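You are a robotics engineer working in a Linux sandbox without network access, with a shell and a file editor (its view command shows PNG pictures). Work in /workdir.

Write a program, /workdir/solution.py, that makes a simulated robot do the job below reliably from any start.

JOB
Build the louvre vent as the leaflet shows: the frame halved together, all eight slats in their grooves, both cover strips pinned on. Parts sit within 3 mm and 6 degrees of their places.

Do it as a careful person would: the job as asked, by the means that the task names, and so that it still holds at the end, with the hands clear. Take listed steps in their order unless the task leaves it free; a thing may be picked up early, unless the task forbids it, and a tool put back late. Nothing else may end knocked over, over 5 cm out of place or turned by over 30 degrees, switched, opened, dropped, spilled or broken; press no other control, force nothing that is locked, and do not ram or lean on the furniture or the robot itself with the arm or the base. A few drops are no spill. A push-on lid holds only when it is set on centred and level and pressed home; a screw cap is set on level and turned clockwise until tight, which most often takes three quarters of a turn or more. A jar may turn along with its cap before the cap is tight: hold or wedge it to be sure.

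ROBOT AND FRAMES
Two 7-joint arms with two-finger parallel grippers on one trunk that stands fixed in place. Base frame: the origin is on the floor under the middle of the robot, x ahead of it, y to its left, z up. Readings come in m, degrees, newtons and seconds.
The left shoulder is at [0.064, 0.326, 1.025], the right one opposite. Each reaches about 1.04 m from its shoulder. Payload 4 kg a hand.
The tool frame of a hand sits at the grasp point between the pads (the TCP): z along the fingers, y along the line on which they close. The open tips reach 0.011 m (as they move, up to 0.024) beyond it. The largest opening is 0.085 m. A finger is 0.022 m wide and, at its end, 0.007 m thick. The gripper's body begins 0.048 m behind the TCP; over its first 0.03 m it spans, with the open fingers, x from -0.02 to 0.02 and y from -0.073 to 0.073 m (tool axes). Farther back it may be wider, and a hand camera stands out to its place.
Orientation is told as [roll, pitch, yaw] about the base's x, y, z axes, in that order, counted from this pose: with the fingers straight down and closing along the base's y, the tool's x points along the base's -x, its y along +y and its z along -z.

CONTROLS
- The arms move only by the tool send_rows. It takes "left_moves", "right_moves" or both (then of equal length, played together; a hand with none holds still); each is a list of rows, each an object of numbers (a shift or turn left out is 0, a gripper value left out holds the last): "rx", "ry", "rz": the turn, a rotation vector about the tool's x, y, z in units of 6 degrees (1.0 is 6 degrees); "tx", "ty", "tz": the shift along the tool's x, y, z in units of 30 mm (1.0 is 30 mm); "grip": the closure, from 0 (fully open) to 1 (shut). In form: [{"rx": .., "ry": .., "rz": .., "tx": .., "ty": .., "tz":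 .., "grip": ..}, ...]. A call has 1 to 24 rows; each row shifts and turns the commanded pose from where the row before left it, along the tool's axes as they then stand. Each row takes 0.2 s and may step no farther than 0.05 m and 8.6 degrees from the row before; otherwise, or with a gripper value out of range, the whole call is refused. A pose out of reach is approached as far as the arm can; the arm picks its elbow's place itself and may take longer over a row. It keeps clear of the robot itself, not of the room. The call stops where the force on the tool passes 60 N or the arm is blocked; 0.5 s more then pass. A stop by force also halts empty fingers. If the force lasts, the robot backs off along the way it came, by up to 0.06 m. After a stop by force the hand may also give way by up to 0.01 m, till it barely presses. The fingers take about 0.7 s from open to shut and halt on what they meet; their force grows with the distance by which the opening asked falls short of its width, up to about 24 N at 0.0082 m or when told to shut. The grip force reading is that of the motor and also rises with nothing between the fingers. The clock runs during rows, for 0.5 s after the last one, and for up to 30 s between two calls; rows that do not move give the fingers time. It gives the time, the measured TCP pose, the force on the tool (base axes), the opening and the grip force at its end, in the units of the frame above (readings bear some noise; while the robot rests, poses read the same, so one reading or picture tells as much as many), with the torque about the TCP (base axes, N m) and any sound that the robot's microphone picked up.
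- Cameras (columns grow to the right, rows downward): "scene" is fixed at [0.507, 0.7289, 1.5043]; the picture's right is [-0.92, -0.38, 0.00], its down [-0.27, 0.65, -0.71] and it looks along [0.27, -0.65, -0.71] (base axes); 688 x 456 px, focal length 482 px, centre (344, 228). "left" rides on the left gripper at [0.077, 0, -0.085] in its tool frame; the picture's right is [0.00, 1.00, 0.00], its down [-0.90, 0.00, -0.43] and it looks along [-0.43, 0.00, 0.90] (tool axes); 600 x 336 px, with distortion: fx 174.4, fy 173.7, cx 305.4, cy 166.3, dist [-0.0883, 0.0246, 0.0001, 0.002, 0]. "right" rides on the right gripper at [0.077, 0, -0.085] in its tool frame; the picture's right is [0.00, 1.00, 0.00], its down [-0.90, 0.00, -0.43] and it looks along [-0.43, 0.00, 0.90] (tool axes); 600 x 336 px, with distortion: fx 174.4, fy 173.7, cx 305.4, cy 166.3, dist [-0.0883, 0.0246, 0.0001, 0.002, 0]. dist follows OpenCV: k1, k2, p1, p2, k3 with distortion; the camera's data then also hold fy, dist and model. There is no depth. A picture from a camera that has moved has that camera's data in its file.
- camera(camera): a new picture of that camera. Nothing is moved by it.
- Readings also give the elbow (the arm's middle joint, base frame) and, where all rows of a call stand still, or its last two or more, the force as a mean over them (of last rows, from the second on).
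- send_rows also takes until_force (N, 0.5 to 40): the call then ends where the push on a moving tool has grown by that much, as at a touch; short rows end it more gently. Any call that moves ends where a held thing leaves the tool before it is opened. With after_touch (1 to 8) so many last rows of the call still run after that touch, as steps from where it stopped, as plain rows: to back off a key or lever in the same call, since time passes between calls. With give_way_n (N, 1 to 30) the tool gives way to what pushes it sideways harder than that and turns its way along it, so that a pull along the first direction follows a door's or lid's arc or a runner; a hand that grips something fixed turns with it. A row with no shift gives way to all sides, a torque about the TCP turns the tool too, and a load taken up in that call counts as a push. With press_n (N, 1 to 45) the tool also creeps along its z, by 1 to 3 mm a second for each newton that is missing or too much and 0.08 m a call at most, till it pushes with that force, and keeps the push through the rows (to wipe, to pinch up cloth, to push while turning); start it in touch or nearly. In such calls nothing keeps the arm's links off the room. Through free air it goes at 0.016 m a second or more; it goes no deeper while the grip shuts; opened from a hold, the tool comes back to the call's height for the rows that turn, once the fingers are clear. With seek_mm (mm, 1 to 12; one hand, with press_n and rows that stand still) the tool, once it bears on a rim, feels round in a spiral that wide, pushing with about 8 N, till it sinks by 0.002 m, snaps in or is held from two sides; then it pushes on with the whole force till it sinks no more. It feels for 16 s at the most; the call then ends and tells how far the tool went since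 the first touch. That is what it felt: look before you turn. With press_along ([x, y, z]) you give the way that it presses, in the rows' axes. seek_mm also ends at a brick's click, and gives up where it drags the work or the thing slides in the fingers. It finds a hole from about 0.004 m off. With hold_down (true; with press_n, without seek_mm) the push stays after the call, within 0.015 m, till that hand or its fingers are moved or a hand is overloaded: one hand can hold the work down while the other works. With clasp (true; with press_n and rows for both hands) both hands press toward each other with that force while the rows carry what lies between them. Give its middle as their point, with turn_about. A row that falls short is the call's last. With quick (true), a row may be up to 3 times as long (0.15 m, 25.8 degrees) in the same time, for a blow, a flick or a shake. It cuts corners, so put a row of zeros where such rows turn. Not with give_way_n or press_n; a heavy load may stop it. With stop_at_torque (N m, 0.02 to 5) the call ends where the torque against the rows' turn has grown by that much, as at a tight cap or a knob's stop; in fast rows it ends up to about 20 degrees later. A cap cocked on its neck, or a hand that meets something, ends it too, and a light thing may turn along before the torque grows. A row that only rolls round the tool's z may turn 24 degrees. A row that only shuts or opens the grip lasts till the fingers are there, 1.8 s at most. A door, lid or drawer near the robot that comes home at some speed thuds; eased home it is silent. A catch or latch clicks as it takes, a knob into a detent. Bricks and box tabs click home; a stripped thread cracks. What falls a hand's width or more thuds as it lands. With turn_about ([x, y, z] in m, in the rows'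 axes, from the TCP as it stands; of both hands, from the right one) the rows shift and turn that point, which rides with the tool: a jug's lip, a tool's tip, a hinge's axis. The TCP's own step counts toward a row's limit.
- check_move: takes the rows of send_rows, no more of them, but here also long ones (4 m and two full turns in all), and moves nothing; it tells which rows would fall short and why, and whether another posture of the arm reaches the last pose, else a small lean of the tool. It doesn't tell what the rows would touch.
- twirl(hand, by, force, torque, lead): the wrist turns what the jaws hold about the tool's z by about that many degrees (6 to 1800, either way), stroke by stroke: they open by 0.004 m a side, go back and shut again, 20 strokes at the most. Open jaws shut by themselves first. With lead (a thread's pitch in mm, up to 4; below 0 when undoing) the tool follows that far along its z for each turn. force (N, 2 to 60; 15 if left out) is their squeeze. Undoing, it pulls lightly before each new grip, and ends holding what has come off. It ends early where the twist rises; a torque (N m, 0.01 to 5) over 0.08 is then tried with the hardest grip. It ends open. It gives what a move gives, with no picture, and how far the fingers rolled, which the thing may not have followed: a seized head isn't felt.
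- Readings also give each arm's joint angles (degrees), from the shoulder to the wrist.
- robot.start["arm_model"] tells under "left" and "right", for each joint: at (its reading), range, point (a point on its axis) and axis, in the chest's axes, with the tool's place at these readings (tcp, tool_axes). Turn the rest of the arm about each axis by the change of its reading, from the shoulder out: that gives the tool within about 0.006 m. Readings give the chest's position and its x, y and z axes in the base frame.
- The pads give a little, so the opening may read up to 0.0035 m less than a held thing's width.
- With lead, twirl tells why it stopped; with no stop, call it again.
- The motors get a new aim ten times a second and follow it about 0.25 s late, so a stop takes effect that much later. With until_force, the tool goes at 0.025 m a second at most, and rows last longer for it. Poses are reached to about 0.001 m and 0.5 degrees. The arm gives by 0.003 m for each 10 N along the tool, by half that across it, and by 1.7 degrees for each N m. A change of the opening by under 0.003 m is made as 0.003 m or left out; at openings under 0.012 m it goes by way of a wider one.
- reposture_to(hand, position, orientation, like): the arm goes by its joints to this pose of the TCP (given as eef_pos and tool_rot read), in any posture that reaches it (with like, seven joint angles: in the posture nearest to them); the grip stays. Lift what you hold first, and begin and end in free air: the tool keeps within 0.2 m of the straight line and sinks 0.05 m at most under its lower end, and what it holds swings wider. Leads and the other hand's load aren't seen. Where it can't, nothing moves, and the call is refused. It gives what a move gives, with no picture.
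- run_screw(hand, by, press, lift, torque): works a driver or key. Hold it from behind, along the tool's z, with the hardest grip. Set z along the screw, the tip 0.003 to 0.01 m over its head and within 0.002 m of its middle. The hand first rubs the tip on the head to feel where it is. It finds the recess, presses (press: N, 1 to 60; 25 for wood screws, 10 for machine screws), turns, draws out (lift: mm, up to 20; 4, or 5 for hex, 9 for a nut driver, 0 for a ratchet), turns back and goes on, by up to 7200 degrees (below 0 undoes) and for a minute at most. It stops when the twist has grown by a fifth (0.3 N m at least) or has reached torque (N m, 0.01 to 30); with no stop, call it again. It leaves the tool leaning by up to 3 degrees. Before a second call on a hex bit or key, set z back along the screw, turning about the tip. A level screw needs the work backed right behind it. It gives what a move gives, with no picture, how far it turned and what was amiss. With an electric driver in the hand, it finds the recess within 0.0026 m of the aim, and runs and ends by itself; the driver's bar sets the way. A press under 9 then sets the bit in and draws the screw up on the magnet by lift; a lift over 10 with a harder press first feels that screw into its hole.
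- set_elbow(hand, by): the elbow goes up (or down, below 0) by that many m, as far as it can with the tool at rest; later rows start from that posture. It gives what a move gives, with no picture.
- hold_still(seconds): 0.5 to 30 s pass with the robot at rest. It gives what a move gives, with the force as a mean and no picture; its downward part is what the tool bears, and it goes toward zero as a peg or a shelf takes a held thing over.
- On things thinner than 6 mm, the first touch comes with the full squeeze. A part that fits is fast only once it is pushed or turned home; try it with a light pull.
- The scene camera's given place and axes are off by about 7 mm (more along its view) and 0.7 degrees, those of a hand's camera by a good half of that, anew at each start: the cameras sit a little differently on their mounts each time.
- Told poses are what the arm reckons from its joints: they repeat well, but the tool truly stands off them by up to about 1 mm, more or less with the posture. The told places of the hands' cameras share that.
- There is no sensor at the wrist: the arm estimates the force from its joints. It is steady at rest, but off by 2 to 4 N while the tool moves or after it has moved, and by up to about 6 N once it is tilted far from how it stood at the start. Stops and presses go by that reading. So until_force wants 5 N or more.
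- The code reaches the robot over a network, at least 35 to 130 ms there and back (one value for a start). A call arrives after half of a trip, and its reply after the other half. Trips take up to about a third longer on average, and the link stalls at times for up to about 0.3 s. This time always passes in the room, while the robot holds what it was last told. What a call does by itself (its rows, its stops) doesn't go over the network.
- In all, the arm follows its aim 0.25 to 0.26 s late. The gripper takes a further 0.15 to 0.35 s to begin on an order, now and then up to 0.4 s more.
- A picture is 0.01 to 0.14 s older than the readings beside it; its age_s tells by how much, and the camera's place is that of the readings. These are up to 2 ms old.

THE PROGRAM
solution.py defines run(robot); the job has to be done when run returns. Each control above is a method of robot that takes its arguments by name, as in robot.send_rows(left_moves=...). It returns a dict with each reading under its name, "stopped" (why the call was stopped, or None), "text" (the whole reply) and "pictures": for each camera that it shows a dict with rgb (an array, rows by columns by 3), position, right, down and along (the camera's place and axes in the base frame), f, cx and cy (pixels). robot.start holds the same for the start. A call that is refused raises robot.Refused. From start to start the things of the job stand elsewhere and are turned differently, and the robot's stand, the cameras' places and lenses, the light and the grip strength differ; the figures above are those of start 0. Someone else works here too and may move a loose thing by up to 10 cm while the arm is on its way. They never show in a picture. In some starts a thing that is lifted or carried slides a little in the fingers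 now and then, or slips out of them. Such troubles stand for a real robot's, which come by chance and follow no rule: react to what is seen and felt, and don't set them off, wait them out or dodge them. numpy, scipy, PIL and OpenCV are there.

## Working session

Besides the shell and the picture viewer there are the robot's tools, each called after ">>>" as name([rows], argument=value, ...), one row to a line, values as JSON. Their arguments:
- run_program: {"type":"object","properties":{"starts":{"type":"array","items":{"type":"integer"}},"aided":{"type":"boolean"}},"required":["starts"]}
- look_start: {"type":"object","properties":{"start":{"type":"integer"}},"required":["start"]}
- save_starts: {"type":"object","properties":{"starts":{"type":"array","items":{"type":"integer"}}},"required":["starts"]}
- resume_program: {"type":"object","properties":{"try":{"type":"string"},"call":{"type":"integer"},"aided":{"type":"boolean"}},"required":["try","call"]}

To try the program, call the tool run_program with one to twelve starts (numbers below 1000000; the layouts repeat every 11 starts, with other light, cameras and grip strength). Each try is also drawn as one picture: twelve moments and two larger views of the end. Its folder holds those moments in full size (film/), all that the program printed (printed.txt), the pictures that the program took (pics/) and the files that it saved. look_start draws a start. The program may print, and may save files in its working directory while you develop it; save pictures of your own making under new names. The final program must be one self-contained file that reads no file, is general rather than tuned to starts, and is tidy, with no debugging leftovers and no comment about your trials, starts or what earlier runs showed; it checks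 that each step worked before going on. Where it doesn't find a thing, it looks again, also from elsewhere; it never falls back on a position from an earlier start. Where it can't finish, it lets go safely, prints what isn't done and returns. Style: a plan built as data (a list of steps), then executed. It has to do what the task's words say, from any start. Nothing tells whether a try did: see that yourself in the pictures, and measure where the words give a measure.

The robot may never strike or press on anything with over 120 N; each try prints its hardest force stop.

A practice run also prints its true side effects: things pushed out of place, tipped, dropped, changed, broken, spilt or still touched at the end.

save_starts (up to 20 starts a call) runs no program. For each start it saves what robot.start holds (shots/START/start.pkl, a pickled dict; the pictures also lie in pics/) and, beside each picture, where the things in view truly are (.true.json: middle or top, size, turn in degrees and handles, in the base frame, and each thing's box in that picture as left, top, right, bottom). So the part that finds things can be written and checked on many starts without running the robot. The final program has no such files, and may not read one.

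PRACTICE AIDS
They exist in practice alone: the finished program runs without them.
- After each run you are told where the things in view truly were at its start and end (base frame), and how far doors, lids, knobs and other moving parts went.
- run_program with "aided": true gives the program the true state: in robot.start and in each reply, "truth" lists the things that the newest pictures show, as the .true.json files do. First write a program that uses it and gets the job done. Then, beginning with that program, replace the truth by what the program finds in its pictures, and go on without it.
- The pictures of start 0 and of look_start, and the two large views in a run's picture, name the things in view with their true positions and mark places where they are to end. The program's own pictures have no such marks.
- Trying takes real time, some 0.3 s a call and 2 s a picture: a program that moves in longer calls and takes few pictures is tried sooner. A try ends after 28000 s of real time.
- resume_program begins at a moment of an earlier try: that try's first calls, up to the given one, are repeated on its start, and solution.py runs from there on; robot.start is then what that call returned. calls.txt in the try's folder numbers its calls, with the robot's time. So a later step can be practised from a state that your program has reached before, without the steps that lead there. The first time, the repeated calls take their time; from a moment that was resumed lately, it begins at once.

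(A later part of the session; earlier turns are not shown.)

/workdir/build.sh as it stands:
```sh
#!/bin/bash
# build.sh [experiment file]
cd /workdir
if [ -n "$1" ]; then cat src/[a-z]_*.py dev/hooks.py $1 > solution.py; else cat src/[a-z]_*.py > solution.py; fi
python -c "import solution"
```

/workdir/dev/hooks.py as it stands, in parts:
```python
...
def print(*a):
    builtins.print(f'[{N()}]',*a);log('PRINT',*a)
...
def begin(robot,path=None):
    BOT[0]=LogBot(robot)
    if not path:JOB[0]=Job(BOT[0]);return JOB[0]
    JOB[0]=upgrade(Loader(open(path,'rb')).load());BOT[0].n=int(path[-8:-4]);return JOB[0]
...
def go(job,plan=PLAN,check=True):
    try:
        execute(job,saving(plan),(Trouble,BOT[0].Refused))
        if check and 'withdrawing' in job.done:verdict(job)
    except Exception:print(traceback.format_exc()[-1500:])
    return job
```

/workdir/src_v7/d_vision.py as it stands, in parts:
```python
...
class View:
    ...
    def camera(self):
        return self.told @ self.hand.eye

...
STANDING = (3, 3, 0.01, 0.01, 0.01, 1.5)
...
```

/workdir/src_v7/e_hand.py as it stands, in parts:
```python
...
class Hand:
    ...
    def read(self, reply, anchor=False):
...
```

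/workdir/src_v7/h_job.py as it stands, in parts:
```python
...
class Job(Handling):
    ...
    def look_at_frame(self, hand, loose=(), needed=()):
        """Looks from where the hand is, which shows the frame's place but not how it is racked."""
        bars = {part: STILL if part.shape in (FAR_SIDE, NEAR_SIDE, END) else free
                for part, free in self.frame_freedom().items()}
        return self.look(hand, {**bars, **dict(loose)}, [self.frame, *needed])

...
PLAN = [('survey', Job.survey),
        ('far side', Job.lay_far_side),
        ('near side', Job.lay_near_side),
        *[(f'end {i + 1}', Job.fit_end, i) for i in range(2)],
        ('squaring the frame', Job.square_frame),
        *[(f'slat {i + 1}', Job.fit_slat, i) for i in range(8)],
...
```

>>> run_program(starts=[71,68], aided=true)

```text
start 71: the program ran to its end; ended at 585 s after 414 calls; force stops 0; side effects: none; picture: runs/044_start71/film.png
truly, at the start (base frame, m): far vent side middle [0.791, -0.026, 0.762], turned -110.0 degrees; near vent side middle [0.603, -0.015, 0.762], turned -105.0 degrees; vent end middle [0.692, -0.224, 0.762], turned -91.0 degrees; cover strip middle [0.723, -0.334, 0.746], turned 0.0 degrees; vent end middle [0.663, -0.278, 0.762], turned -97.0 degrees; cover strip middle [0.784, -0.43, 0.746], turned -10.0 degrees; louvre slat middle [0.767, 0.404, 0.769], turned -102.0 degrees; louvre slat middle [0.761, 0.376, 0.769], turned -102.0 degrees; louvre slat middle [0.755, 0.347, 0.769], turned -102.0 degrees; louvre slat middle [0.749, 0.319, 0.769], turned -102.0 degrees; louvre slat middle [0.743, 0.29, 0.769], turned -102.0 degrees; louvre slat middle [0.736, 0.262, 0.769], turned -102.0 degrees; louvre slat middle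 [0.73, 0.234, 0.769], turned -102.0 degrees; louvre slat middle [0.724, 0.205, 0.769], turned -102.0 degrees; headed pin middle [0.569, 0.306, 0.769], turned -82.0 degrees; headed pin middle [0.575, 0.268, 0.769], turned -82.0 degrees
truly, at the end (base frame, m): far vent side middle [0.791, -0.016, 0.762], turned -102.0 degrees; near vent side middle [0.634, 0.017, 0.762], turned -102.0 degrees; vent end middle [0.742, 0.137, 0.762], turned -102.0 degrees; cover strip middle [0.792, -0.016, 0.79], turned 78.0 degrees; vent end middle [0.685, -0.137, 0.762], turned -102.0 degrees; cover strip middle [0.635, 0.017, 0.79], turned 78.0 degrees; louvre slat middle [0.691, -0.099, 0.764], turned -102.0 degrees; louvre slat middle [0.698, -0.071, 0.764], turned -102.0 degrees; louvre slat middle [0.704, -0.043, 0.764], turned -102.0 degrees; louvre slat middle [0.71, -0.014, 0.764], turned -102.0 degrees; louvre slat middle [0.715, 0.014, 0.764], turned -102.0 degrees; louvre slat middle [0.722, 0.042, 0.764], turned -102.0 degrees; louvre slat middle [0.727, 0.071, 0.764], turned -102.0 degrees; louvre slat middle [0.734, 0.099, 0.764], turned -102.0 degrees; headed pin middle [0.663, 0.154, 0.789], turned -75.0 degrees; headed pin middle [0.606, -0.12, 0.789], turned -114.0 degrees
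[272] cover strip 2: the holes of the cover strip 2 are not over those of the frame
[409] The louvre vent is built.
[414] VERDICT 0.6 1.1 0.5 0.2 1.5 0.5 0.7 0.5 1.2 0.7 1.1 0.5 0.6 0.7 0.7 0.8 ? ?

start 68: the program ran to its end; ended at 686 s after 476 calls; force stops 0; side effects: none; picture: runs/044_start68/film.png
truly, at the start (base frame, m): far vent side middle [0.824, -0.016, 0.762], turned -79.0 degrees; near vent side middle [0.568, 0.028, 0.762], turned -92.0 degrees; vent end middle [0.801, -0.229, 0.762], turned -92.0 degrees; cover strip middle [0.77, -0.337, 0.746], turned -3.0 degrees; vent end middle [0.687, -0.284, 0.762], turned -93.0 degrees; cover strip middle [0.694, -0.419, 0.746], turned -1.0 degrees; louvre slat middle [0.726, 0.438, 0.769], turned -81.0 degrees; louvre slat middle [0.73, 0.409, 0.769], turned -81.0 degrees; louvre slat middle [0.735, 0.38, 0.769], turned -81.0 degrees; louvre slat middle [0.739, 0.352, 0.769], turned -81.0 degrees; louvre slat middle [0.743, 0.323, 0.769], turned -81.0 degrees; louvre slat middle [0.748, 0.294, 0.769], turned -81.0 degrees; louvre slat middle [0.752, 0.266, 0.769], turned -81.0 degrees; louvre slat middle [0.757, 0.237, 0.769], turned -81.0 degrees; headed pin middle [0.613, 0.348, 0.769], turned -89.0 degrees; headed pin middle [0.613, 0.31, 0.769], turned -89.0 degrees
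truly, at the end (base frame, m): far vent side middle [0.751, -0.015, 0.762], turned -102.0 degrees; near vent side middle [0.594, 0.018, 0.762], turned -102.0 degrees; vent end middle [0.701, 0.139, 0.762], turned -102.0 degrees; cover strip middle [0.751, -0.014, 0.79], turned 78.0 degrees; vent end middle [0.644, -0.135, 0.762], turned -102.0 degrees; cover strip middle [0.594, 0.019, 0.79], turned 78.0 degrees; louvre slat middle [0.652, -0.098, 0.764], turned -102.0 degrees; louvre slat middle [0.657, -0.069, 0.764], turned -102.0 degrees; louvre slat middle [0.664, -0.041, 0.764], turned -102.0 degrees; louvre slat middle [0.67, -0.013, 0.764], turned -102.0 degrees; louvre slat middle [0.675, 0.016, 0.764], turned -102.0 degrees; louvre slat middle [0.681, 0.044, 0.764], turned -102.0 degrees; louvre slat middle [0.687, 0.073, 0.764], turned -102.0 degrees; louvre slat middle [0.693, 0.101, 0.764], turned -102.0 degrees; headed pin middle [0.623, 0.156, 0.789], turned -76.0 degrees; headed pin middle [0.566, -0.119, 0.789], turned -114.0 degrees
[191] slat 5: the slat 5 has slid in the fingers
[225] slat 6: the slat 6 has slid in the fingers
[471] The louvre vent is built.
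[476] VERDICT 0.3 0.2 0.7 0.6 0.5 0.7 0.6 0.6 0.5 0.3 0.7 0.3 1.2 1.0 0.7 1.2 ? ?
```

```bash
cd /workdir && cat > solution.py <<'E'
def run(robot):
    for cam in ('scene', 'right', 'left'):
        r = robot.camera(camera=cam)
        print(cam, r['right_eef_pos'], r['right_width'], r['left_eef_pos'])
        for t in r.get('truth') or []:
            if 'slat' not in t['name']:
                print('  ', t['name'], t['centre'], t.get('yaw'), t.get('tilt'))
E
sed -n 248,262p runs/043_start71/calls.txt; sed -n 356,380p runs/043_start71/calls.txt
```

```text
248 404.7 s camera
249 409.1 s send_rows
250 409.2 s camera
251 410.0 s send_rows
252 412.5 s send_rows
253 413.9 s send_rows
254 417.9 s send_rows
255 418.0 s camera
256 418.8 s send_rows
257 419.8 s send_rows
258 421.0 s send_rows
259 421.9 s send_rows
260 422.0 s camera
261 425.8 s send_rows
262 425.8 s camera
356 555.0 s camera
357 558.4 s send_rows
358 562.1 s send_rows
359 562.1 s camera
360 562.9 s send_rows
361 564.6 s send_rows
362 566.0 s send_rows
363 566.1 s check_move
364 570.1 s send_rows
365 570.1 s camera
366 571.1 s send_rows
367 571.9 s send_rows
368 572.6 s send_rows
369 573.4 s send_rows
370 574.1 s send_rows
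371 574.9 s send_rows
372 575.8 s send_rows
373 576.6 s send_rows
374 577.3 s send_rows
375 578.1 s send_rows
376 578.8 s send_rows
377 580.3 s send_rows
378 581.1 s send_rows
379 582.6 s send_rows
380 583.3 s send_rows
```

>>> resume_program(try="043_start71", call=253, aided=true)

```text
start 71: the program crashed; ended at 414 s after 1 calls; force stops 0; side effects: vent strip1 is still touched; picture: runs/045_start71/film.png
truly, at the start (base frame, m): far vent side middle [0.791, -0.026, 0.762], turned -110.0 degrees; near vent side middle [0.603, -0.015, 0.762], turned -105.0 degrees; vent end middle [0.692, -0.224, 0.762], turned -91.0 degrees; cover strip middle [0.723, -0.334, 0.746], turned 0.0 degrees; vent end middle [0.663, -0.278, 0.762], turned -97.0 degrees; cover strip middle [0.784, -0.43, 0.746], turned -10.0 degrees; louvre slat middle [0.767, 0.404, 0.769], turned -102.0 degrees; louvre slat middle [0.761, 0.376, 0.769], turned -102.0 degrees; louvre slat middle [0.755, 0.347, 0.769], turned -102.0 degrees; louvre slat middle [0.749, 0.319, 0.769], turned -102.0 degrees; louvre slat middle [0.743, 0.29, 0.769], turned -102.0 degrees; louvre slat middle [0.736, 0.262, 0.769], turned -102.0 degrees; louvre slat middle [0.73, 0.234, 0.769], turned -102.0 degrees; louvre slat middle [0.724, 0.205, 0.769], turned -102.0 degrees; headed pin middle [0.569, 0.306, 0.769], turned -82.0 degrees; headed pin middle [0.575, 0.268, 0.769], turned -82.0 degrees
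truly, at the end (base frame, m): far vent side middle [0.792, -0.016, 0.762], turned -102.0 degrees; near vent side middle [0.635, 0.017, 0.762], turned -102.0 degrees; vent end middle [0.743, 0.137, 0.762], turned -102.0 degrees; cover strip middle [0.723, -0.335, 0.746], turned 0.0 degrees; vent end middle [0.684, -0.137, 0.762], turned -102.0 degrees; cover strip middle [0.784, -0.43, 0.746], turned -10.0 degrees; louvre slat middle [0.691, -0.099, 0.764], turned -102.0 degrees; louvre slat middle [0.697, -0.07, 0.764], turned -102.0 degrees; louvre slat middle [0.704, -0.042, 0.764], turned -102.0 degrees; louvre slat middle [0.71, -0.014, 0.764], turned -102.0 degrees; louvre slat middle [0.715, 0.015, 0.764], turned -102.0 degrees; louvre slat middle [0.722, 0.043, 0.764], turned -102.0 degrees; louvre slat middle [0.728, 0.071, 0.764], turned -102.0 degrees; louvre slat middle [0.734, 0.1, 0.764], turned -102.0 degrees; pin block middle [0.577, 0.25, 0.75], turned -82.0 degrees; slat holder middle [0.746, 0.305, 0.751], turned -102.0 degrees
Traceback (most recent call last):
  File "solution.py", line 4, in run
    print(cam, r['right_eef_pos'], r['right_width'], r['left_eef_pos'])
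               ~^^^^^^^^^^^^^^^^^
KeyError: 'right_eef_pos'
```

>>> resume_program(try="043_start71", call=372, aided=true)

```text
start 71: the program crashed; ended at 576 s after 1 calls; force stops 0; side effects: vent pin4 is still touched; picture: runs/046_start71/film.png
truly, at the start (base frame, m): far vent side middle [0.791, -0.026, 0.762], turned -110.0 degrees; near vent side middle [0.603, -0.015, 0.762], turned -105.0 degrees; vent end middle [0.692, -0.224, 0.762], turned -91.0 degrees; cover strip middle [0.723, -0.334, 0.746], turned 0.0 degrees; vent end middle [0.663, -0.278, 0.762], turned -97.0 degrees; cover strip middle [0.784, -0.43, 0.746], turned -10.0 degrees; louvre slat middle [0.767, 0.404, 0.769], turned -102.0 degrees; louvre slat middle [0.761, 0.376, 0.769], turned -102.0 degrees; louvre slat middle [0.755, 0.347, 0.769], turned -102.0 degrees; louvre slat middle [0.749, 0.319, 0.769], turned -102.0 degrees; louvre slat middle [0.743, 0.29, 0.769], turned -102.0 degrees; louvre slat middle [0.736, 0.262, 0.769], turned -102.0 degrees; louvre slat middle [0.73, 0.234, 0.769], turned -102.0 degrees; louvre slat middle [0.724, 0.205, 0.769], turned -102.0 degrees; headed pin middle [0.569, 0.306, 0.769], turned -82.0 degrees; headed pin middle [0.575, 0.268, 0.769], turned -82.0 degrees
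truly, at the end (base frame, m): far vent side middle [0.792, -0.016, 0.762], turned -102.0 degrees; near vent side middle [0.635, 0.017, 0.762], turned -102.0 degrees; vent end middle [0.743, 0.137, 0.762], turned -102.0 degrees; cover strip middle [0.793, -0.017, 0.79], turned 78.0 degrees; vent end middle [0.684, -0.137, 0.762], turned -102.0 degrees; cover strip middle [0.638, 0.016, 0.79], turned 79.0 degrees; louvre slat middle [0.691, -0.099, 0.764], turned -102.0 degrees; louvre slat middle [0.697, -0.07, 0.764], turned -102.0 degrees; louvre slat middle [0.704, -0.042, 0.764], turned -102.0 degrees; louvre slat middle [0.71, -0.014, 0.764], turned -102.0 degrees; louvre slat middle [0.715, 0.015, 0.764], turned -102.0 degrees; louvre slat middle [0.722, 0.043, 0.764], turned -102.0 degrees; louvre slat middle [0.728, 0.071, 0.764], turned -102.0 degrees; louvre slat middle [0.734, 0.1, 0.764], turned -102.0 degrees; headed pin middle [0.569, 0.306, 0.769], turned -82.0 degrees; headed pin middle [0.575, 0.268, 0.769], turned -82.0 degrees
Traceback (most recent call last):
  File "solution.py", line 4, in run
    print(cam, r['right_eef_pos'], r['right_width'], r['left_eef_pos'])
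               ~^^^^^^^^^^^^^^^^^
KeyError: 'right_eef_pos'
```

```bash
cd /workdir && cat > solution.py <<'E'
def run(robot):
    r = robot.start
    print({k: r[k] for k in r if k in ('right_eef_pos', 'right_width', 'right_tool_rot')})
    r = robot.camera(camera='right')
    for t in r.get('truth') or []:
        if 'strip' in t['name']:
            print('  ', t['name'], t['centre'], t.get('yaw'), t.get('tilt'))
E
sed -n 260,275p runs/043_start71/calls.txt
```

```text
260 422.0 s camera
261 425.8 s send_rows
262 425.8 s camera
263 426.7 s send_rows
264 428.5 s send_rows
265 429.7 s send_rows
266 434.2 s send_rows
267 434.3 s camera
268 435.2 s send_rows
269 436.1 s send_rows
270 437.3 s send_rows
271 438.2 s send_rows
272 438.3 s camera
273 439.9 s send_rows
274 439.9 s camera
275 440.9 s send_rows
```

>>> resume_program(try="043_start71", call=265, aided=true)

```text
start 71: the program ran to its end; ended at 430 s after 1 calls; force stops 0; side effects: vent strip2 is still touched; picture: runs/047_start71/film.png
truly, at the start (base frame, m): far vent side middle [0.791, -0.026, 0.762], turned -110.0 degrees; near vent side middle [0.603, -0.015, 0.762], turned -105.0 degrees; vent end middle [0.692, -0.224, 0.762], turned -91.0 degrees; cover strip middle [0.723, -0.334, 0.746], turned 0.0 degrees; vent end middle [0.663, -0.278, 0.762], turned -97.0 degrees; cover strip middle [0.784, -0.43, 0.746], turned -10.0 degrees; louvre slat middle [0.767, 0.404, 0.769], turned -102.0 degrees; louvre slat middle [0.761, 0.376, 0.769], turned -102.0 degrees; louvre slat middle [0.755, 0.347, 0.769], turned -102.0 degrees; louvre slat middle [0.749, 0.319, 0.769], turned -102.0 degrees; louvre slat middle [0.743, 0.29, 0.769], turned -102.0 degrees;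 louvre slat middle [0.736, 0.262, 0.769], turned -102.0 degrees; louvre slat middle [0.73, 0.234, 0.769], turned -102.0 degrees; louvre slat middle [0.724, 0.205, 0.769], turned -102.0 degrees; headed pin middle [0.569, 0.306, 0.769], turned -82.0 degrees; headed pin middle [0.575, 0.268, 0.769], turned -82.0 degrees
truly, at the end (base frame, m): far vent side middle [0.792, -0.016, 0.762], turned -102.0 degrees; near vent side middle [0.635, 0.017, 0.762], turned -102.0 degrees; vent end middle [0.743, 0.137, 0.762], turned -102.0 degrees; cover strip middle [0.793, -0.017, 0.79], turned 78.0 degrees; vent end middle [0.684, -0.137, 0.762], turned -102.0 degrees; cover strip middle [0.688, -0.411, 0.746], turned -11.0 degrees; louvre slat middle [0.691, -0.099, 0.764], turned -102.0 degrees; louvre slat middle [0.697, -0.07, 0.764], turned -102.0 degrees; louvre slat middle [0.704, -0.042, 0.764], turned -102.0 degrees; louvre slat middle [0.71, -0.014, 0.764], turned -102.0 degrees; louvre slat middle [0.715, 0.015, 0.764], turned -102.0 degrees; louvre slat middle [0.722, 0.043, 0.764], turned -102.0 degrees; louvre slat middle [0.728, 0.071, 0.764], turned -102.0 degrees; louvre slat middle [0.734, 0.1, 0.764], turned -102.0 degrees; headed pin middle [0.569, 0.306, 0.769], turned -82.0 degrees; headed pin middle [0.575, 0.268, 0.769], turned -82.0 degrees
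{'right_eef_pos': [0.7626, -0.4265, 0.7687], 'right_tool_rot': [-0.2, 24.0, 169.7], 'right_width': 0.0259}
   cover strip [0.793, -0.017, 0.79] 78.0 0
   cover strip [0.688, -0.411, 0.746] -11.0 0
```

```bash
cd /workdir && grep "====" runs/044_start71/dev.txt | tr '\n' ' '; ls runs/044_start71/*.pkl; cat > dev/r1.py <<'E'
def run(robot):
    import glob
    log_=open('/workdir/runs/044_start71/dev.txt').read().split('\n')
    n=int([l for l in log_ if '==== cover strip 1' in l][0][1:].split(']')[0])
    job=begin(robot,f'/workdir/runs/044_start71/state{n:04d}.pkl')
    for h in job.hands:h.read(robot.start,anchor=True)
    job.look_at_frame(job.right,{job.strips[0]:STANDING},[job.strips[0]])
    go(job,PLAN[:-5],False)
E
./build.sh dev/r1.py
```

```text
[29] ==== survey [42] ==== far side [55] ==== near side [80] ==== end 1 [122] ==== end 2 [126] ==== squaring the frame [141] ==== slat 1 [155] ==== slat 2 [169] ==== slat 3 [183] ==== slat 4 [197] ==== slat 5 [211] ==== slat 6 [225] ==== slat 7 [239] ==== slat 8 [244] ==== checking the slats [248] ==== squaring the louvre [260] ==== cover strip 1 [284] ==== cover strip 2 [314] ==== pin 1 [344] ==== pin 2 [373] ==== pin 3 [402] ==== pin 4 [407] ==== last check [409] ==== withdrawing runs/044_start71/log.pkl
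runs/044_start71/state0029.pkl
runs/044_start71/state0042.pkl
runs/044_start71/state0055.pkl
runs/044_start71/state0080.pkl
runs/044_start71/state0122.pkl
runs/044_start71/state0126.pkl
runs/044_start71/state0141.pkl
runs/044_start71/state0155.pkl
runs/044_start71/state0169.pkl
runs/044_start71/state0183.pkl
runs/044_start71/state0197.pkl
runs/044_start71/state0211.pkl
runs/044_start71/state0225.pkl
runs/044_start71/state0239.pkl
runs/044_start71/state0244.pkl
runs/044_start71/state0248.pkl
runs/044_start71/state0260.pkl
runs/044_start71/state0284.pkl
runs/044_start71/state0314.pkl
runs/044_start71/state0344.pkl
runs/044_start71/state0373.pkl
runs/044_start71/state0402.pkl
runs/044_start71/state0407.pkl
runs/044_start71/state0409.pkl
```

>>> resume_program(try="043_start71", call=259, aided=true)

```text
start 71: the program ran to its end; ended at 550 s after 85 calls; force stops 0; side effects: none; picture: runs/048_start71/film.png
truly, at the start (base frame, m): far vent side middle [0.791, -0.026, 0.762], turned -110.0 degrees; near vent side middle [0.603, -0.015, 0.762], turned -105.0 degrees; vent end middle [0.692, -0.224, 0.762], turned -91.0 degrees; cover strip middle [0.723, -0.334, 0.746], turned 0.0 degrees; vent end middle [0.663, -0.278, 0.762], turned -97.0 degrees; cover strip middle [0.784, -0.43, 0.746], turned -10.0 degrees; louvre slat middle [0.767, 0.404, 0.769], turned -102.0 degrees; louvre slat middle [0.761, 0.376, 0.769], turned -102.0 degrees; louvre slat middle [0.755, 0.347, 0.769], turned -102.0 degrees; louvre slat middle [0.749, 0.319, 0.769], turned -102.0 degrees; louvre slat middle [0.743, 0.29, 0.769], turned -102.0 degrees; louvre slat middle [0.736, 0.262, 0.769], turned -102.0 degrees; louvre slat middle [0.73, 0.234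, 0.769], turned -102.0 degrees; louvre slat middle [0.724, 0.205, 0.769], turned -102.0 degrees; headed pin middle [0.569, 0.306, 0.769], turned -82.0 degrees; headed pin middle [0.575, 0.268, 0.769], turned -82.0 degrees
truly, at the end (base frame, m): far vent side middle [0.792, -0.016, 0.762], turned -102.0 degrees; near vent side middle [0.635, 0.017, 0.762], turned -102.0 degrees; vent end middle [0.743, 0.137, 0.762], turned -102.0 degrees; cover strip middle [0.793, -0.016, 0.79], turned 78.0 degrees; vent end middle [0.684, -0.137, 0.762], turned -102.0 degrees; cover strip middle [0.636, 0.017, 0.79], turned 78.0 degrees; louvre slat middle [0.691, -0.099, 0.764], turned -102.0 degrees; louvre slat middle [0.697, -0.07, 0.764], turned -102.0 degrees; louvre slat middle [0.704, -0.042, 0.764], turned -102.0 degrees; louvre slat middle [0.71, -0.014, 0.764], turned -102.0 degrees; louvre slat middle [0.715, 0.015, 0.764], turned -102.0 degrees; louvre slat middle [0.722, 0.043, 0.764], turned -102.0 degrees; louvre slat middle [0.728, 0.071, 0.764], turned -102.0 degrees; louvre slat middle [0.734, 0.1, 0.764], turned -102.0 degrees; headed pin middle [0.569, 0.306, 0.769], turned -82.0 degrees; headed pin middle [0.575, 0.268, 0.769], turned -82.0 degrees
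[268] cover strip 2: the cover strip 2 has slid in the fingers
[282] cover strip 2: the cover strip 2 is not where it was
[345] The louvre vent is built.
```

```bash
cd /workdir && W=190 ./lg 048_start71 0 999 fits
```

```text
[261] fit right 1 warp [-0.   -0.    0.05 -0.05  0.    0.  ] ((6, 4, 2.5, 2),)
[261]        far side  [-0.06 -0.26 -0.   -0.    0.   -0.29] [[0, 0], [0, 0]] missed TRUE [ 0.4  0.8 -0.2]
[261]        near side  [-0.04  0.55 -0.   -0.    0.   -0.29] [[102, 102], [28, 51]]  TRUE [ 0.5  0.2 -0.2]
[261]        end 1  [ 0.63  0.14 -0.   -0.   -0.   -0.29] [[61, 68], [15, 16]]  TRUE [ 0.6  0.4 -0.2]
[261]        end 2  [-0.76  0.14  0.   -0.    0.   -0.29] [[0, 0], [0, 0]] missed TRUE [ 0.1 -0.1 -0.2]
[261]        cover strip 1  [-0.31 -0.33 -0.   -0.    0.   -0.63] [[94, 94], [11, 11]]  TRUE [ 0.8  0.7 -0.2]
[261] ---- begin cover strip 2
[263] fit right 1 warp [ 0.    0.    0.06 -0.01  0.   -0.  ] ((6, 4, 2.5, 2),)
[263]        cover strip 2  [ 0.15 -0.37 -0.   -0.   -0.   -0.01] [[96, 96], [11, 11]]  TRUE [-0.1  0.2 -0.2]
[268] fit right 1 warp [ 0.02 -0.   -0.23 -0.    0.07  0.  ] ((6, 4, 2.5, 2),)
[268]        far side  [ 0.87  0.29  0.    0.   -0.   -0.04] [[0, 0], [0, 0]] missed TRUE [-0.5  0.5 -0.2]
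[268]        near side  [ 0.87  0.4  -0.    0.   -0.   -0.04] [[0, 0], [0, 0]] missed TRUE [-0.4 -0.2 -0.2]
[268]        end 1  [ 0.96  0.35  0.    0.   -0.   -0.04] [[48, 48], [5, 5]]  TRUE [-0.4  0.  -0.2]
[268]        end 2  [ 0.78  0.35  0.    0.   -0.   -0.04] [[0, 0], [0, 0]] missed TRUE [-0.7 -0.5 -0.2]
[268]        cover strip 1  [ 0.89  0.46  0.    0.   -0.    0.07] [[68, 87], [6, 6]]  TRUE [-0.1  0.2 -0.2]
[268]        cover strip 2 HELD [ 0.6  -0.01 -2.83 -0.06  0.06 -0.54] [[20, 52], [0, 3]] missed TRUE [ -0.5 -96.7   2.2] BIG at [0.614, -0.077, 0.801] yaw 78.0 tilt 0
[268] NOTE_GRIP inf
[268] PRINT cover strip 2: the cover strip 2 has slid in the fingers
[269] CAN_FOLLOW True
[269] CHOOSE_ROUTE [array([ 784., -430.,  740.])]
[277] FEEL 4.7 6s
[280] ---- begin cover strip 2
[282] fit right 1 warp [ 0.   -0.    0.01 -0.    0.    0.  ] ((6, 4, 2.5, 2),)
[282]        cover strip 2  [ 0.06  0.   -0.   -0.    0.   -0.22] [[58, 96], [0, 11]] missed TRUE [ -0.6 -95.8  -0.2] BIG at [0.69, -0.412, 0.746] yaw -11.0 tilt 0
[282] fit right 1 warp [-0.    0.01  0.01 -0.   -0.    0.  ] ((14, 10, 6, 4, 2.5, 2),)
[282]        cover strip 2  [ 0.04 -6.31 -0.   -0.    0.   -0.22] [[58, 94], [0, 11]] missed TRUE [ -0.6 -89.5  -0.2] BIG at [0.69, -0.412, 0.746] yaw -11.0 tilt 0
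[282] PRINT cover strip 2: the cover strip 2 is not where it was
[293] fit right 5 warp [-0.  0.  0. -0.  0. -0.] ()
[293] SEARCH 5 80000 share 0.64 [ 690.5  -412.24  745.9 ] tilt 180 7s TRUE [-0.1  0.5 -0.1]
[303] fit right 5 warp [ 0.  0.  0.  0.  0. -0.] ()
[303] SEARCH 5 30000 share 0.64 [ 690.69 -412.32  746.09] tilt 1 5s TRUE [-0.2 -0.7 -0.1]
[303] STANDS_READY True
[303] ---- begin cover strip 2
[305] fit right 1 warp [ 0.01  0.01 -0.01 -0.01  0.   -0.  ] ((6, 4, 2.5, 2),)
[305]        cover strip 2  [ 0.64 -0.51  0.   -0.   -0.    0.01] [[96, 96], [11, 11]]  TRUE [-0.7 -0.2 -0.2]
[310] fit right 1 warp [ 0.03  0.03 -0.02  0.03  0.06  0.  ] ((6, 4, 2.5, 2),)
[310]        far side  [ 1.86 -1.45  0.    0.   -0.    0.17] [[0, 0], [0, 0]] missed TRUE [-0.5  0.6 -0.2]
[310]        near side  [ 1.86 -1.92 -0.    0.   -0.    0.17] [[0, 0], [0, 0]] missed TRUE [-0.4  0.  -0.2]
[310]        end 1  [ 1.47 -1.68  0.    0.   -0.    0.17] [[49, 50], [5, 5]]  TRUE [-0.2  0.2 -0.2]
[310]        end 2  [ 2.27 -1.68 -0.    0.   -0.    0.17] [[0, 0], [0, 0]] missed TRUE [-0.6 -0.3 -0.2]
[310]        cover strip 1  [ 1.19 -1.95  0.    0.   -0.   -0.13] [[69, 88], [6, 6]]  TRUE [-0.1  0.2 -0.2]
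[310]        cover strip 2 HELD [ 0.29  1.87 -0.14 -1.1   0.05 -0.18] [[47, 48], [3, 3]]  TRUE [-0.1 -1.4  0.5]
[310] NOTE_GRIP 4.0
[315] fit right 1 warp [-0.   -0.    0.08 -0.01  0.04  0.  ] ((6, 4, 2.5, 2),)
[315]        far side  [-0.19 -0.01  0.   -0.   -0.   -0.03] [[0, 0], [0, 0]] missed TRUE [-0.3  0.6 -0.2]
[315]        near side  [-0.19  0.06 -0.   -0.   -0.   -0.03] [[0, 0], [0, 0]] missed TRUE [-0.2 -0.1 -0.2]
[315]        end 1  [-0.12  0.02 -0.   -0.   -0.   -0.03] [[50, 50], [5, 5]]  TRUE [-0.1  0.2 -0.2]
[315]        end 2  [-0.25  0.02  0.   -0.   -0.   -0.03] [[0, 0], [0, 0]] missed TRUE [-0.4 -0.3 -0.2]
[315]        cover strip 1  [-0.18 -0.21  0.   -0.   -0.   -0.05] [[75, 86], [9, 11]]  TRUE [ 0.1  0.4 -0.2]
[315]        cover strip 2  [ 0.41 -0.46 -0.   -0.   -0.   -0.03] [[95, 95], [11, 11]]  TRUE [-0.2  0.3 -0.2]
[315] ==== cover strip 2
[315] ---- begin pin 1
[318] fit left 1 warp [ 0.    0.03 -0.04 -0.    0.   -0.  ] ((6, 4, 2.5, 2),)
[318]        pin block  [-0.57  0.13  0.   -0.    0.   -0.01] [[38, 39], [14, 14]]  
[322] CAN_FOLLOW True
[322] CHOOSE_ROUTE [array([ 763., -154.,  778.])]
[324] fit left 1 warp [ 0.49 -0.24  0.04  0.04  0.09  0.04] ((6, 4, 2.5, 2),)
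[324]        far side  [-0.    0.8  -0.    0.    0.    0.02] [[0, 0], [0, 0]] missed TRUE [-0.3 -0.2 -0.2]
[324]        near side  [-0.    0.75  0.    0.    0.    0.02] [[0, 0], [0, 0]] missed TRUE [-0.2 -0.8 -0.2]
[324]        end 1  [-0.05  0.78  0.    0.    0.    0.02] [[0, 0], [0, 0]] missed TRUE [-0.1 -0.6 -0.2]
[324]        end 2  [ 0.04  0.8  -0.    0.    0.    0.02] [[33, 33], [0, 0]]  TRUE [-0.4 -1.1 -0.2]
[324]        cover strip 1  [-0.01  1.17 -0.    0.    0.   -0.1 ] [[66, 92], [11, 11]]  TRUE [ 0.1 -0.8 -0.2]
[324]        cover strip 2  [0.   0.75 0.   0.   0.   0.02] [[0, 0], [0, 0]] missed TRUE [-0.2 -0.4 -0.2]
[324]        pin 1 HELD [-0.42  0.25  0.   -0.   -0.   -0.  ] [[4, 4], [5, 5]] missed TRUE [-345.1  308.6  -65.4] BIG at [0.575, 0.268, 0.769] yaw -82.0 tilt 0
[332] FEEL 0.0 9s
[338] FEEL 0.0 8s
[338] SINK [0. 0.] 8s
[345] PRESS -0.8 6s
[345] ==== pin 1
[345] PRINT The louvre vent is built.
```

```bash
cd /workdir && python - <<'E'
import glob,re,collections,numpy as np
S=collections.defaultdict(list)
for f in sorted(glob.glob('runs/04[0-4]_*/dev.txt')+glob.glob('runs/03[2-9]_*/dev.txt')):
    L=open(f).read().split('\n')
    for i,l in enumerate(L):
        m=re.match(r'\[(\d+)\] +([a-z ]+?)(?: \d)? (HELD)? \[.*?\] \[\[(\d+), (\d+)\], \[(\d+), (\d+)\]\](.*)',l)
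        if m and m[3]:
            a,b,c,d=map(int,m.groups()[3:7])
            S[m[2]].append(((a+c)/max(b+d,1),a,b,c,d,f.split('/')[1],m[1],m[8][:60]))
for k,v in S.items():
    v.sort();print(k,len(v),np.percentile([x[0] for x in v],[1,5,10,25,50]).round(2))
    if k!='pin':
        for x in v[:12]:print('   ','%.2f'%x[0],*x[1:])
E
cat > dev/r2.py <<'E'
_ng=Job.note_grip
def lax(self,hand,tally):
    tally[hand.load][:,1]*=0.7
    return _ng(self,hand,tally)
Job.note_grip=lax
def run(robot):
    job=begin(robot,'/workdir/runs/044_start71/state0260.pkl')
    for h in job.hands:h.read(robot.start,anchor=True)
    job.look_at_frame(job.right,{job.strips[0]:STANDING},[job.strips[0]])
    go(job,PLAN[:-6],False)
E
./build.sh dev/r2.py
```

```text
far side 29 [0.93 0.95 0.96 0.97 1.  ]
    0.93 56 57 21 26 042_start53 38   TRUE [0.3 0.4 0.3]
    0.95 61 64 25 27 034_start34 51   TRUE [-0.5  0.8 -0.3]
    0.95 56 56 22 26 035_start41 38   TRUE [-0.5  0.9 -0.6]
    0.96 67 68 28 31 044_start68 38   TRUE [-0.6  1.  -0.3]
    0.96 60 60 22 25 033_start31 51   TRUE [-0.1  0.3 -0.6]
    0.96 60 60 22 25 035_start40 52   TRUE [-0.4  1.   0.2]
    0.97 62 62 24 27 042_start58 38   TRUE [-0.1 -0.1  0.6]
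    0.97 60 62 27 28 041_start45 51   TRUE [ 0.   0.8 -1.4]
    0.98 58 59 21 22 042_start60 38   TRUE [-0.  -0.3  0.1]
    0.99 61 61 25 26 033_start22 38   TRUE [ 0.  -0.7 -0.2]
    0.99 60 60 29 30 034_start36 38   TRUE [-0.2  0.8 -0.5]
    0.99 62 62 27 28 042_start59 51   TRUE [-0.6  0.5  0. ]
near side 64 [0.55 0.77 0.93 0.95 0.97]
    0.30 22 67 8 32 041_start48 40  missed TRUE [ 7.4 -1.5 -4.4] BIG at [0.636, 0.029, 0.764] y
    0.70 41 55 12 21 035_start43 51   TRUE [ -1.  -56.8  -1.4] BIG at [0.58, -0.039, 0.768] yaw 
    0.73 57 65 6 21 041_start39 40  missed TRUE [-0.3 -3.9  2.4] BIG at [0.615, 0.012, 0.762] y
    0.74 53 63 9 21 035_start39 40   TRUE [-0.  -4.4  4.4] BIG at [0.615, 0.012, 0.762] yaw -98
    0.93 51 55 23 25 034_start38 51   TRUE [ 1.6 -0.5 -0.3]
    0.93 50 54 21 22 035_start40 107   TRUE [-0.1  0.2  1.6]
    0.93 50 54 21 22 042_start60 93   TRUE [ 0.8 -0.4  0.9]
    0.94 51 55 21 22 035_start40 39   TRUE [ 0.2 -0.3  1.4]
    0.94 51 55 21 22 035_start40 65   TRUE [-0.2  0.2  2.1]
    0.94 52 55 21 23 042_start60 51   TRUE [ 0.5 -0.2  0.5]
    0.94 52 56 21 22 042_start52 51   TRUE [-0.3  0.3  2.3]
    0.94 52 56 21 22 044_start71 92   TRUE [ 0.3 -0.1  0.4]
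end 115 [0.67 0.68 0.7  0.75 0.81]
    0.65 10 19 34 49 035_start40 85  missed TRUE [-0.3  0.2 -0.1]
    0.67 8 17 36 49 034_start34 176  missed TRUE [-0.1 -0.3 -0.9]
    0.67 11 18 33 48 042_start53 113   TRUE [-0.6  0.  -0.2]
    0.68 11 20 37 51 033_start22 67  missed TRUE [-1.5 -1.  -1.9] BIG at [0.665, 0.18, 0.814] ya
    0.68 10 19 36 49 035_start40 145  missed TRUE [-1.2  0.6  0.4]
    0.68 8 17 36 48 035_start41 167  missed TRUE [-1.  -0.4 -0.5]
    0.68 10 22 40 51 033_start22 113  missed TRUE [-0.1 -0.8  0.6]
    0.68 12 22 38 51 033_start22 109  missed TRUE [ 0.  -1.1  0.6]
    0.70 13 22 38 51 033_start31 122  missed TRUE [-1.2 -0.1 -3.8] BIG at [0.662, -0.145, 0.81] y
    0.70 10 17 37 50 042_start55 109  missed TRUE [-0.9 -1.2  0.2]
    0.70 11 19 36 48 042_start60 113  missed TRUE [ 0.2 -1.  -0.5]
    0.70 13 18 34 49 035_start40 149   TRUE [0.1 0.4 0.2]
slat 234 [0.43 0.43 0.6  0.71 0.8 ]
    0.29 2 4 0 3 033_start22 177  missed TRUE [ 0.8 -0.   0.7]
    0.43 0 4 3 3 033_start22 135  missed TRUE [ 0.8  0.4 -0.1]
    0.43 0 4 3 3 033_start22 149  missed TRUE [0.3 0.7 0.8]
    0.43 0 4 3 3 033_start22 163  missed TRUE [-0.1  1.3  1.1]
    0.43 0 4 3 3 033_start22 194  missed TRUE [0.7 0.1 1.2]
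    0.43 0 4 3 3 033_start22 208  missed TRUE [0.8 0.  1.3]
    0.43 0 4 3 3 033_start22 222  missed TRUE [0.5 1.4 1.8]
    0.43 0 4 3 3 033_start31 148  missed TRUE [0.2 0.4 0.3]
    0.43 0 4 3 3 033_start31 206  missed TRUE [ 0.6  0.2 -0.6]
    0.43 0 4 3 3 033_start31 264  missed TRUE [ 1.2 -0.5 -0.2]
    0.43 0 4 3 3 033_start31 302  missed TRUE [-0.1  0.1  0.6]
    0.43 0 4 3 3 033_start31 316  missed TRUE [1.  0.6 0.5]
cover strip 64 [0.85 0.89 0.91 0.93 0.96]
    0.82 37 45 0 0 042_start53 283   TRUE [-0.9 -0.7  1.6]
    0.87 41 44 0 3 034_start33 346  missed TRUE [-0.1  0.   3.7] BIG at [0.571, 0.051, 0.801] y
    0.88 44 50 0 0 044_start68 296   TRUE [-0.5  0.2  2.3]
    0.89 47 50 0 3 044_start68 308  missed TRUE [-0.5  1.2  3.7] BIG at [0.594, 0.019, 0.803] y
    0.89 42 44 0 3 034_start33 640  missed TRUE [-0.9  0.3  3.1] BIG at [0.572, 0.05, 0.802] ya
    0.90 38 42 0 0 035_start40 423   TRUE [0.  1.3 3.4] BIG at [0.573, 0.051, 0.802] yaw 84.0 t
    0.91 40 44 0 0 034_start33 602   TRUE [-0.8  0.4  2.8] BIG at [0.575, 0.052, 0.802] yaw 83.
    0.91 40 44 0 0 034_start33 602   TRUE [-0.9  0.4  2.9] BIG at [0.575, 0.052, 0.802] yaw 83.
    0.91 40 44 0 0 041_start48 441   TRUE [-0.   0.5  2. ]
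    0.91 41 44 0 1 033_start26 281  missed TRUE [-0.2  0.2  3.3] BIG at [0.573, 0.05, 0.802] ya
    0.91 41 45 0 0 042_start53 295   TRUE [-0.1 -0.2  3.3] BIG at [0.634, 0.019, 0.803] yaw 78.
    0.91 42 46 0 0 034_start36 368   TRUE [-0.3  1.5  2.9] BIG at [0.57, 0.048, 0.802] yaw 85.0
pin 99 [0.44 0.58 0.72 0.9  1.  ]
```

>>> resume_program(try="043_start71", call=259, aided=true)

```text
start 71: the program ran to its end; ended at 581 s after 145 calls; force stops 0; side effects: none; picture: runs/049_start71/film.png
truly, at the start (base frame, m): far vent side middle [0.791, -0.026, 0.762], turned -110.0 degrees; near vent side middle [0.603, -0.015, 0.762], turned -105.0 degrees; vent end middle [0.692, -0.224, 0.762], turned -91.0 degrees; cover strip middle [0.723, -0.334, 0.746], turned 0.0 degrees; vent end middle [0.663, -0.278, 0.762], turned -97.0 degrees; cover strip middle [0.784, -0.43, 0.746], turned -10.0 degrees; louvre slat middle [0.767, 0.404, 0.769], turned -102.0 degrees; louvre slat middle [0.761, 0.376, 0.769], turned -102.0 degrees; louvre slat middle [0.755, 0.347, 0.769], turned -102.0 degrees; louvre slat middle [0.749, 0.319, 0.769], turned -102.0 degrees; louvre slat middle [0.743, 0.29, 0.769], turned -102.0 degrees; louvre slat middle [0.736, 0.262, 0.769], turned -102.0 degrees; louvre slat middle [0.73, 0.234, 0.769], turned -102.0 degrees; louvre slat middle [0.724, 0.205, 0.769], turned -102.0 degrees; headed pin middle [0.569, 0.306, 0.769], turned -82.0 degrees; headed pin middle [0.575, 0.268, 0.769], turned -82.0 degrees
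truly, at the end (base frame, m): far vent side middle [0.792, -0.016, 0.762], turned -102.0 degrees; near vent side middle [0.635, 0.017, 0.762], turned -102.0 degrees; vent end middle [0.743, 0.137, 0.762], turned -102.0 degrees; cover strip middle [0.793, -0.017, 0.79], turned 78.0 degrees; vent end middle [0.684, -0.137, 0.762], turned -102.0 degrees; cover strip middle [0.636, 0.017, 0.79], turned 78.0 degrees; louvre slat middle [0.691, -0.099, 0.764], turned -102.0 degrees; louvre slat middle [0.697, -0.07, 0.764], turned -102.0 degrees; louvre slat middle [0.704, -0.042, 0.764], turned -102.0 degrees; louvre slat middle [0.71, -0.014, 0.764], turned -102.0 degrees; louvre slat middle [0.715, 0.015, 0.764], turned -102.0 degrees; louvre slat middle [0.722, 0.043, 0.764], turned -102.0 degrees; louvre slat middle [0.728, 0.071, 0.764], turned -102.0 degrees; louvre slat middle [0.734, 0.1, 0.764], turned -102.0 degrees; headed pin middle [0.569, 0.306, 0.769], turned -82.0 degrees; headed pin middle [0.575, 0.268, 0.769], turned -82.0 degrees
[273] cover strip 2: the holes of the cover strip 2 are not over those of the frame
[285] cover strip 2: the holes of the cover strip 2 are not over those of the frame
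[297] cover strip 2: the holes of the cover strip 2 are not over those of the frame
[309] cover strip 2: the holes of the cover strip 2 are not over those of the frame
[321] cover strip 2: the holes of the cover strip 2 are not over those of the frame
[333] cover strip 2: the holes of the cover strip 2 are not over those of the frame
[345] cover strip 2: the holes of the cover strip 2 are not over those of the frame
[357] cover strip 2: the holes of the cover strip 2 are not over those of the frame
[369] cover strip 2: the cover strip 2 is not where it was
[393] cover strip 2: the holes of the cover strip 2 are not over those of the frame
[405] The louvre vent is built.
```

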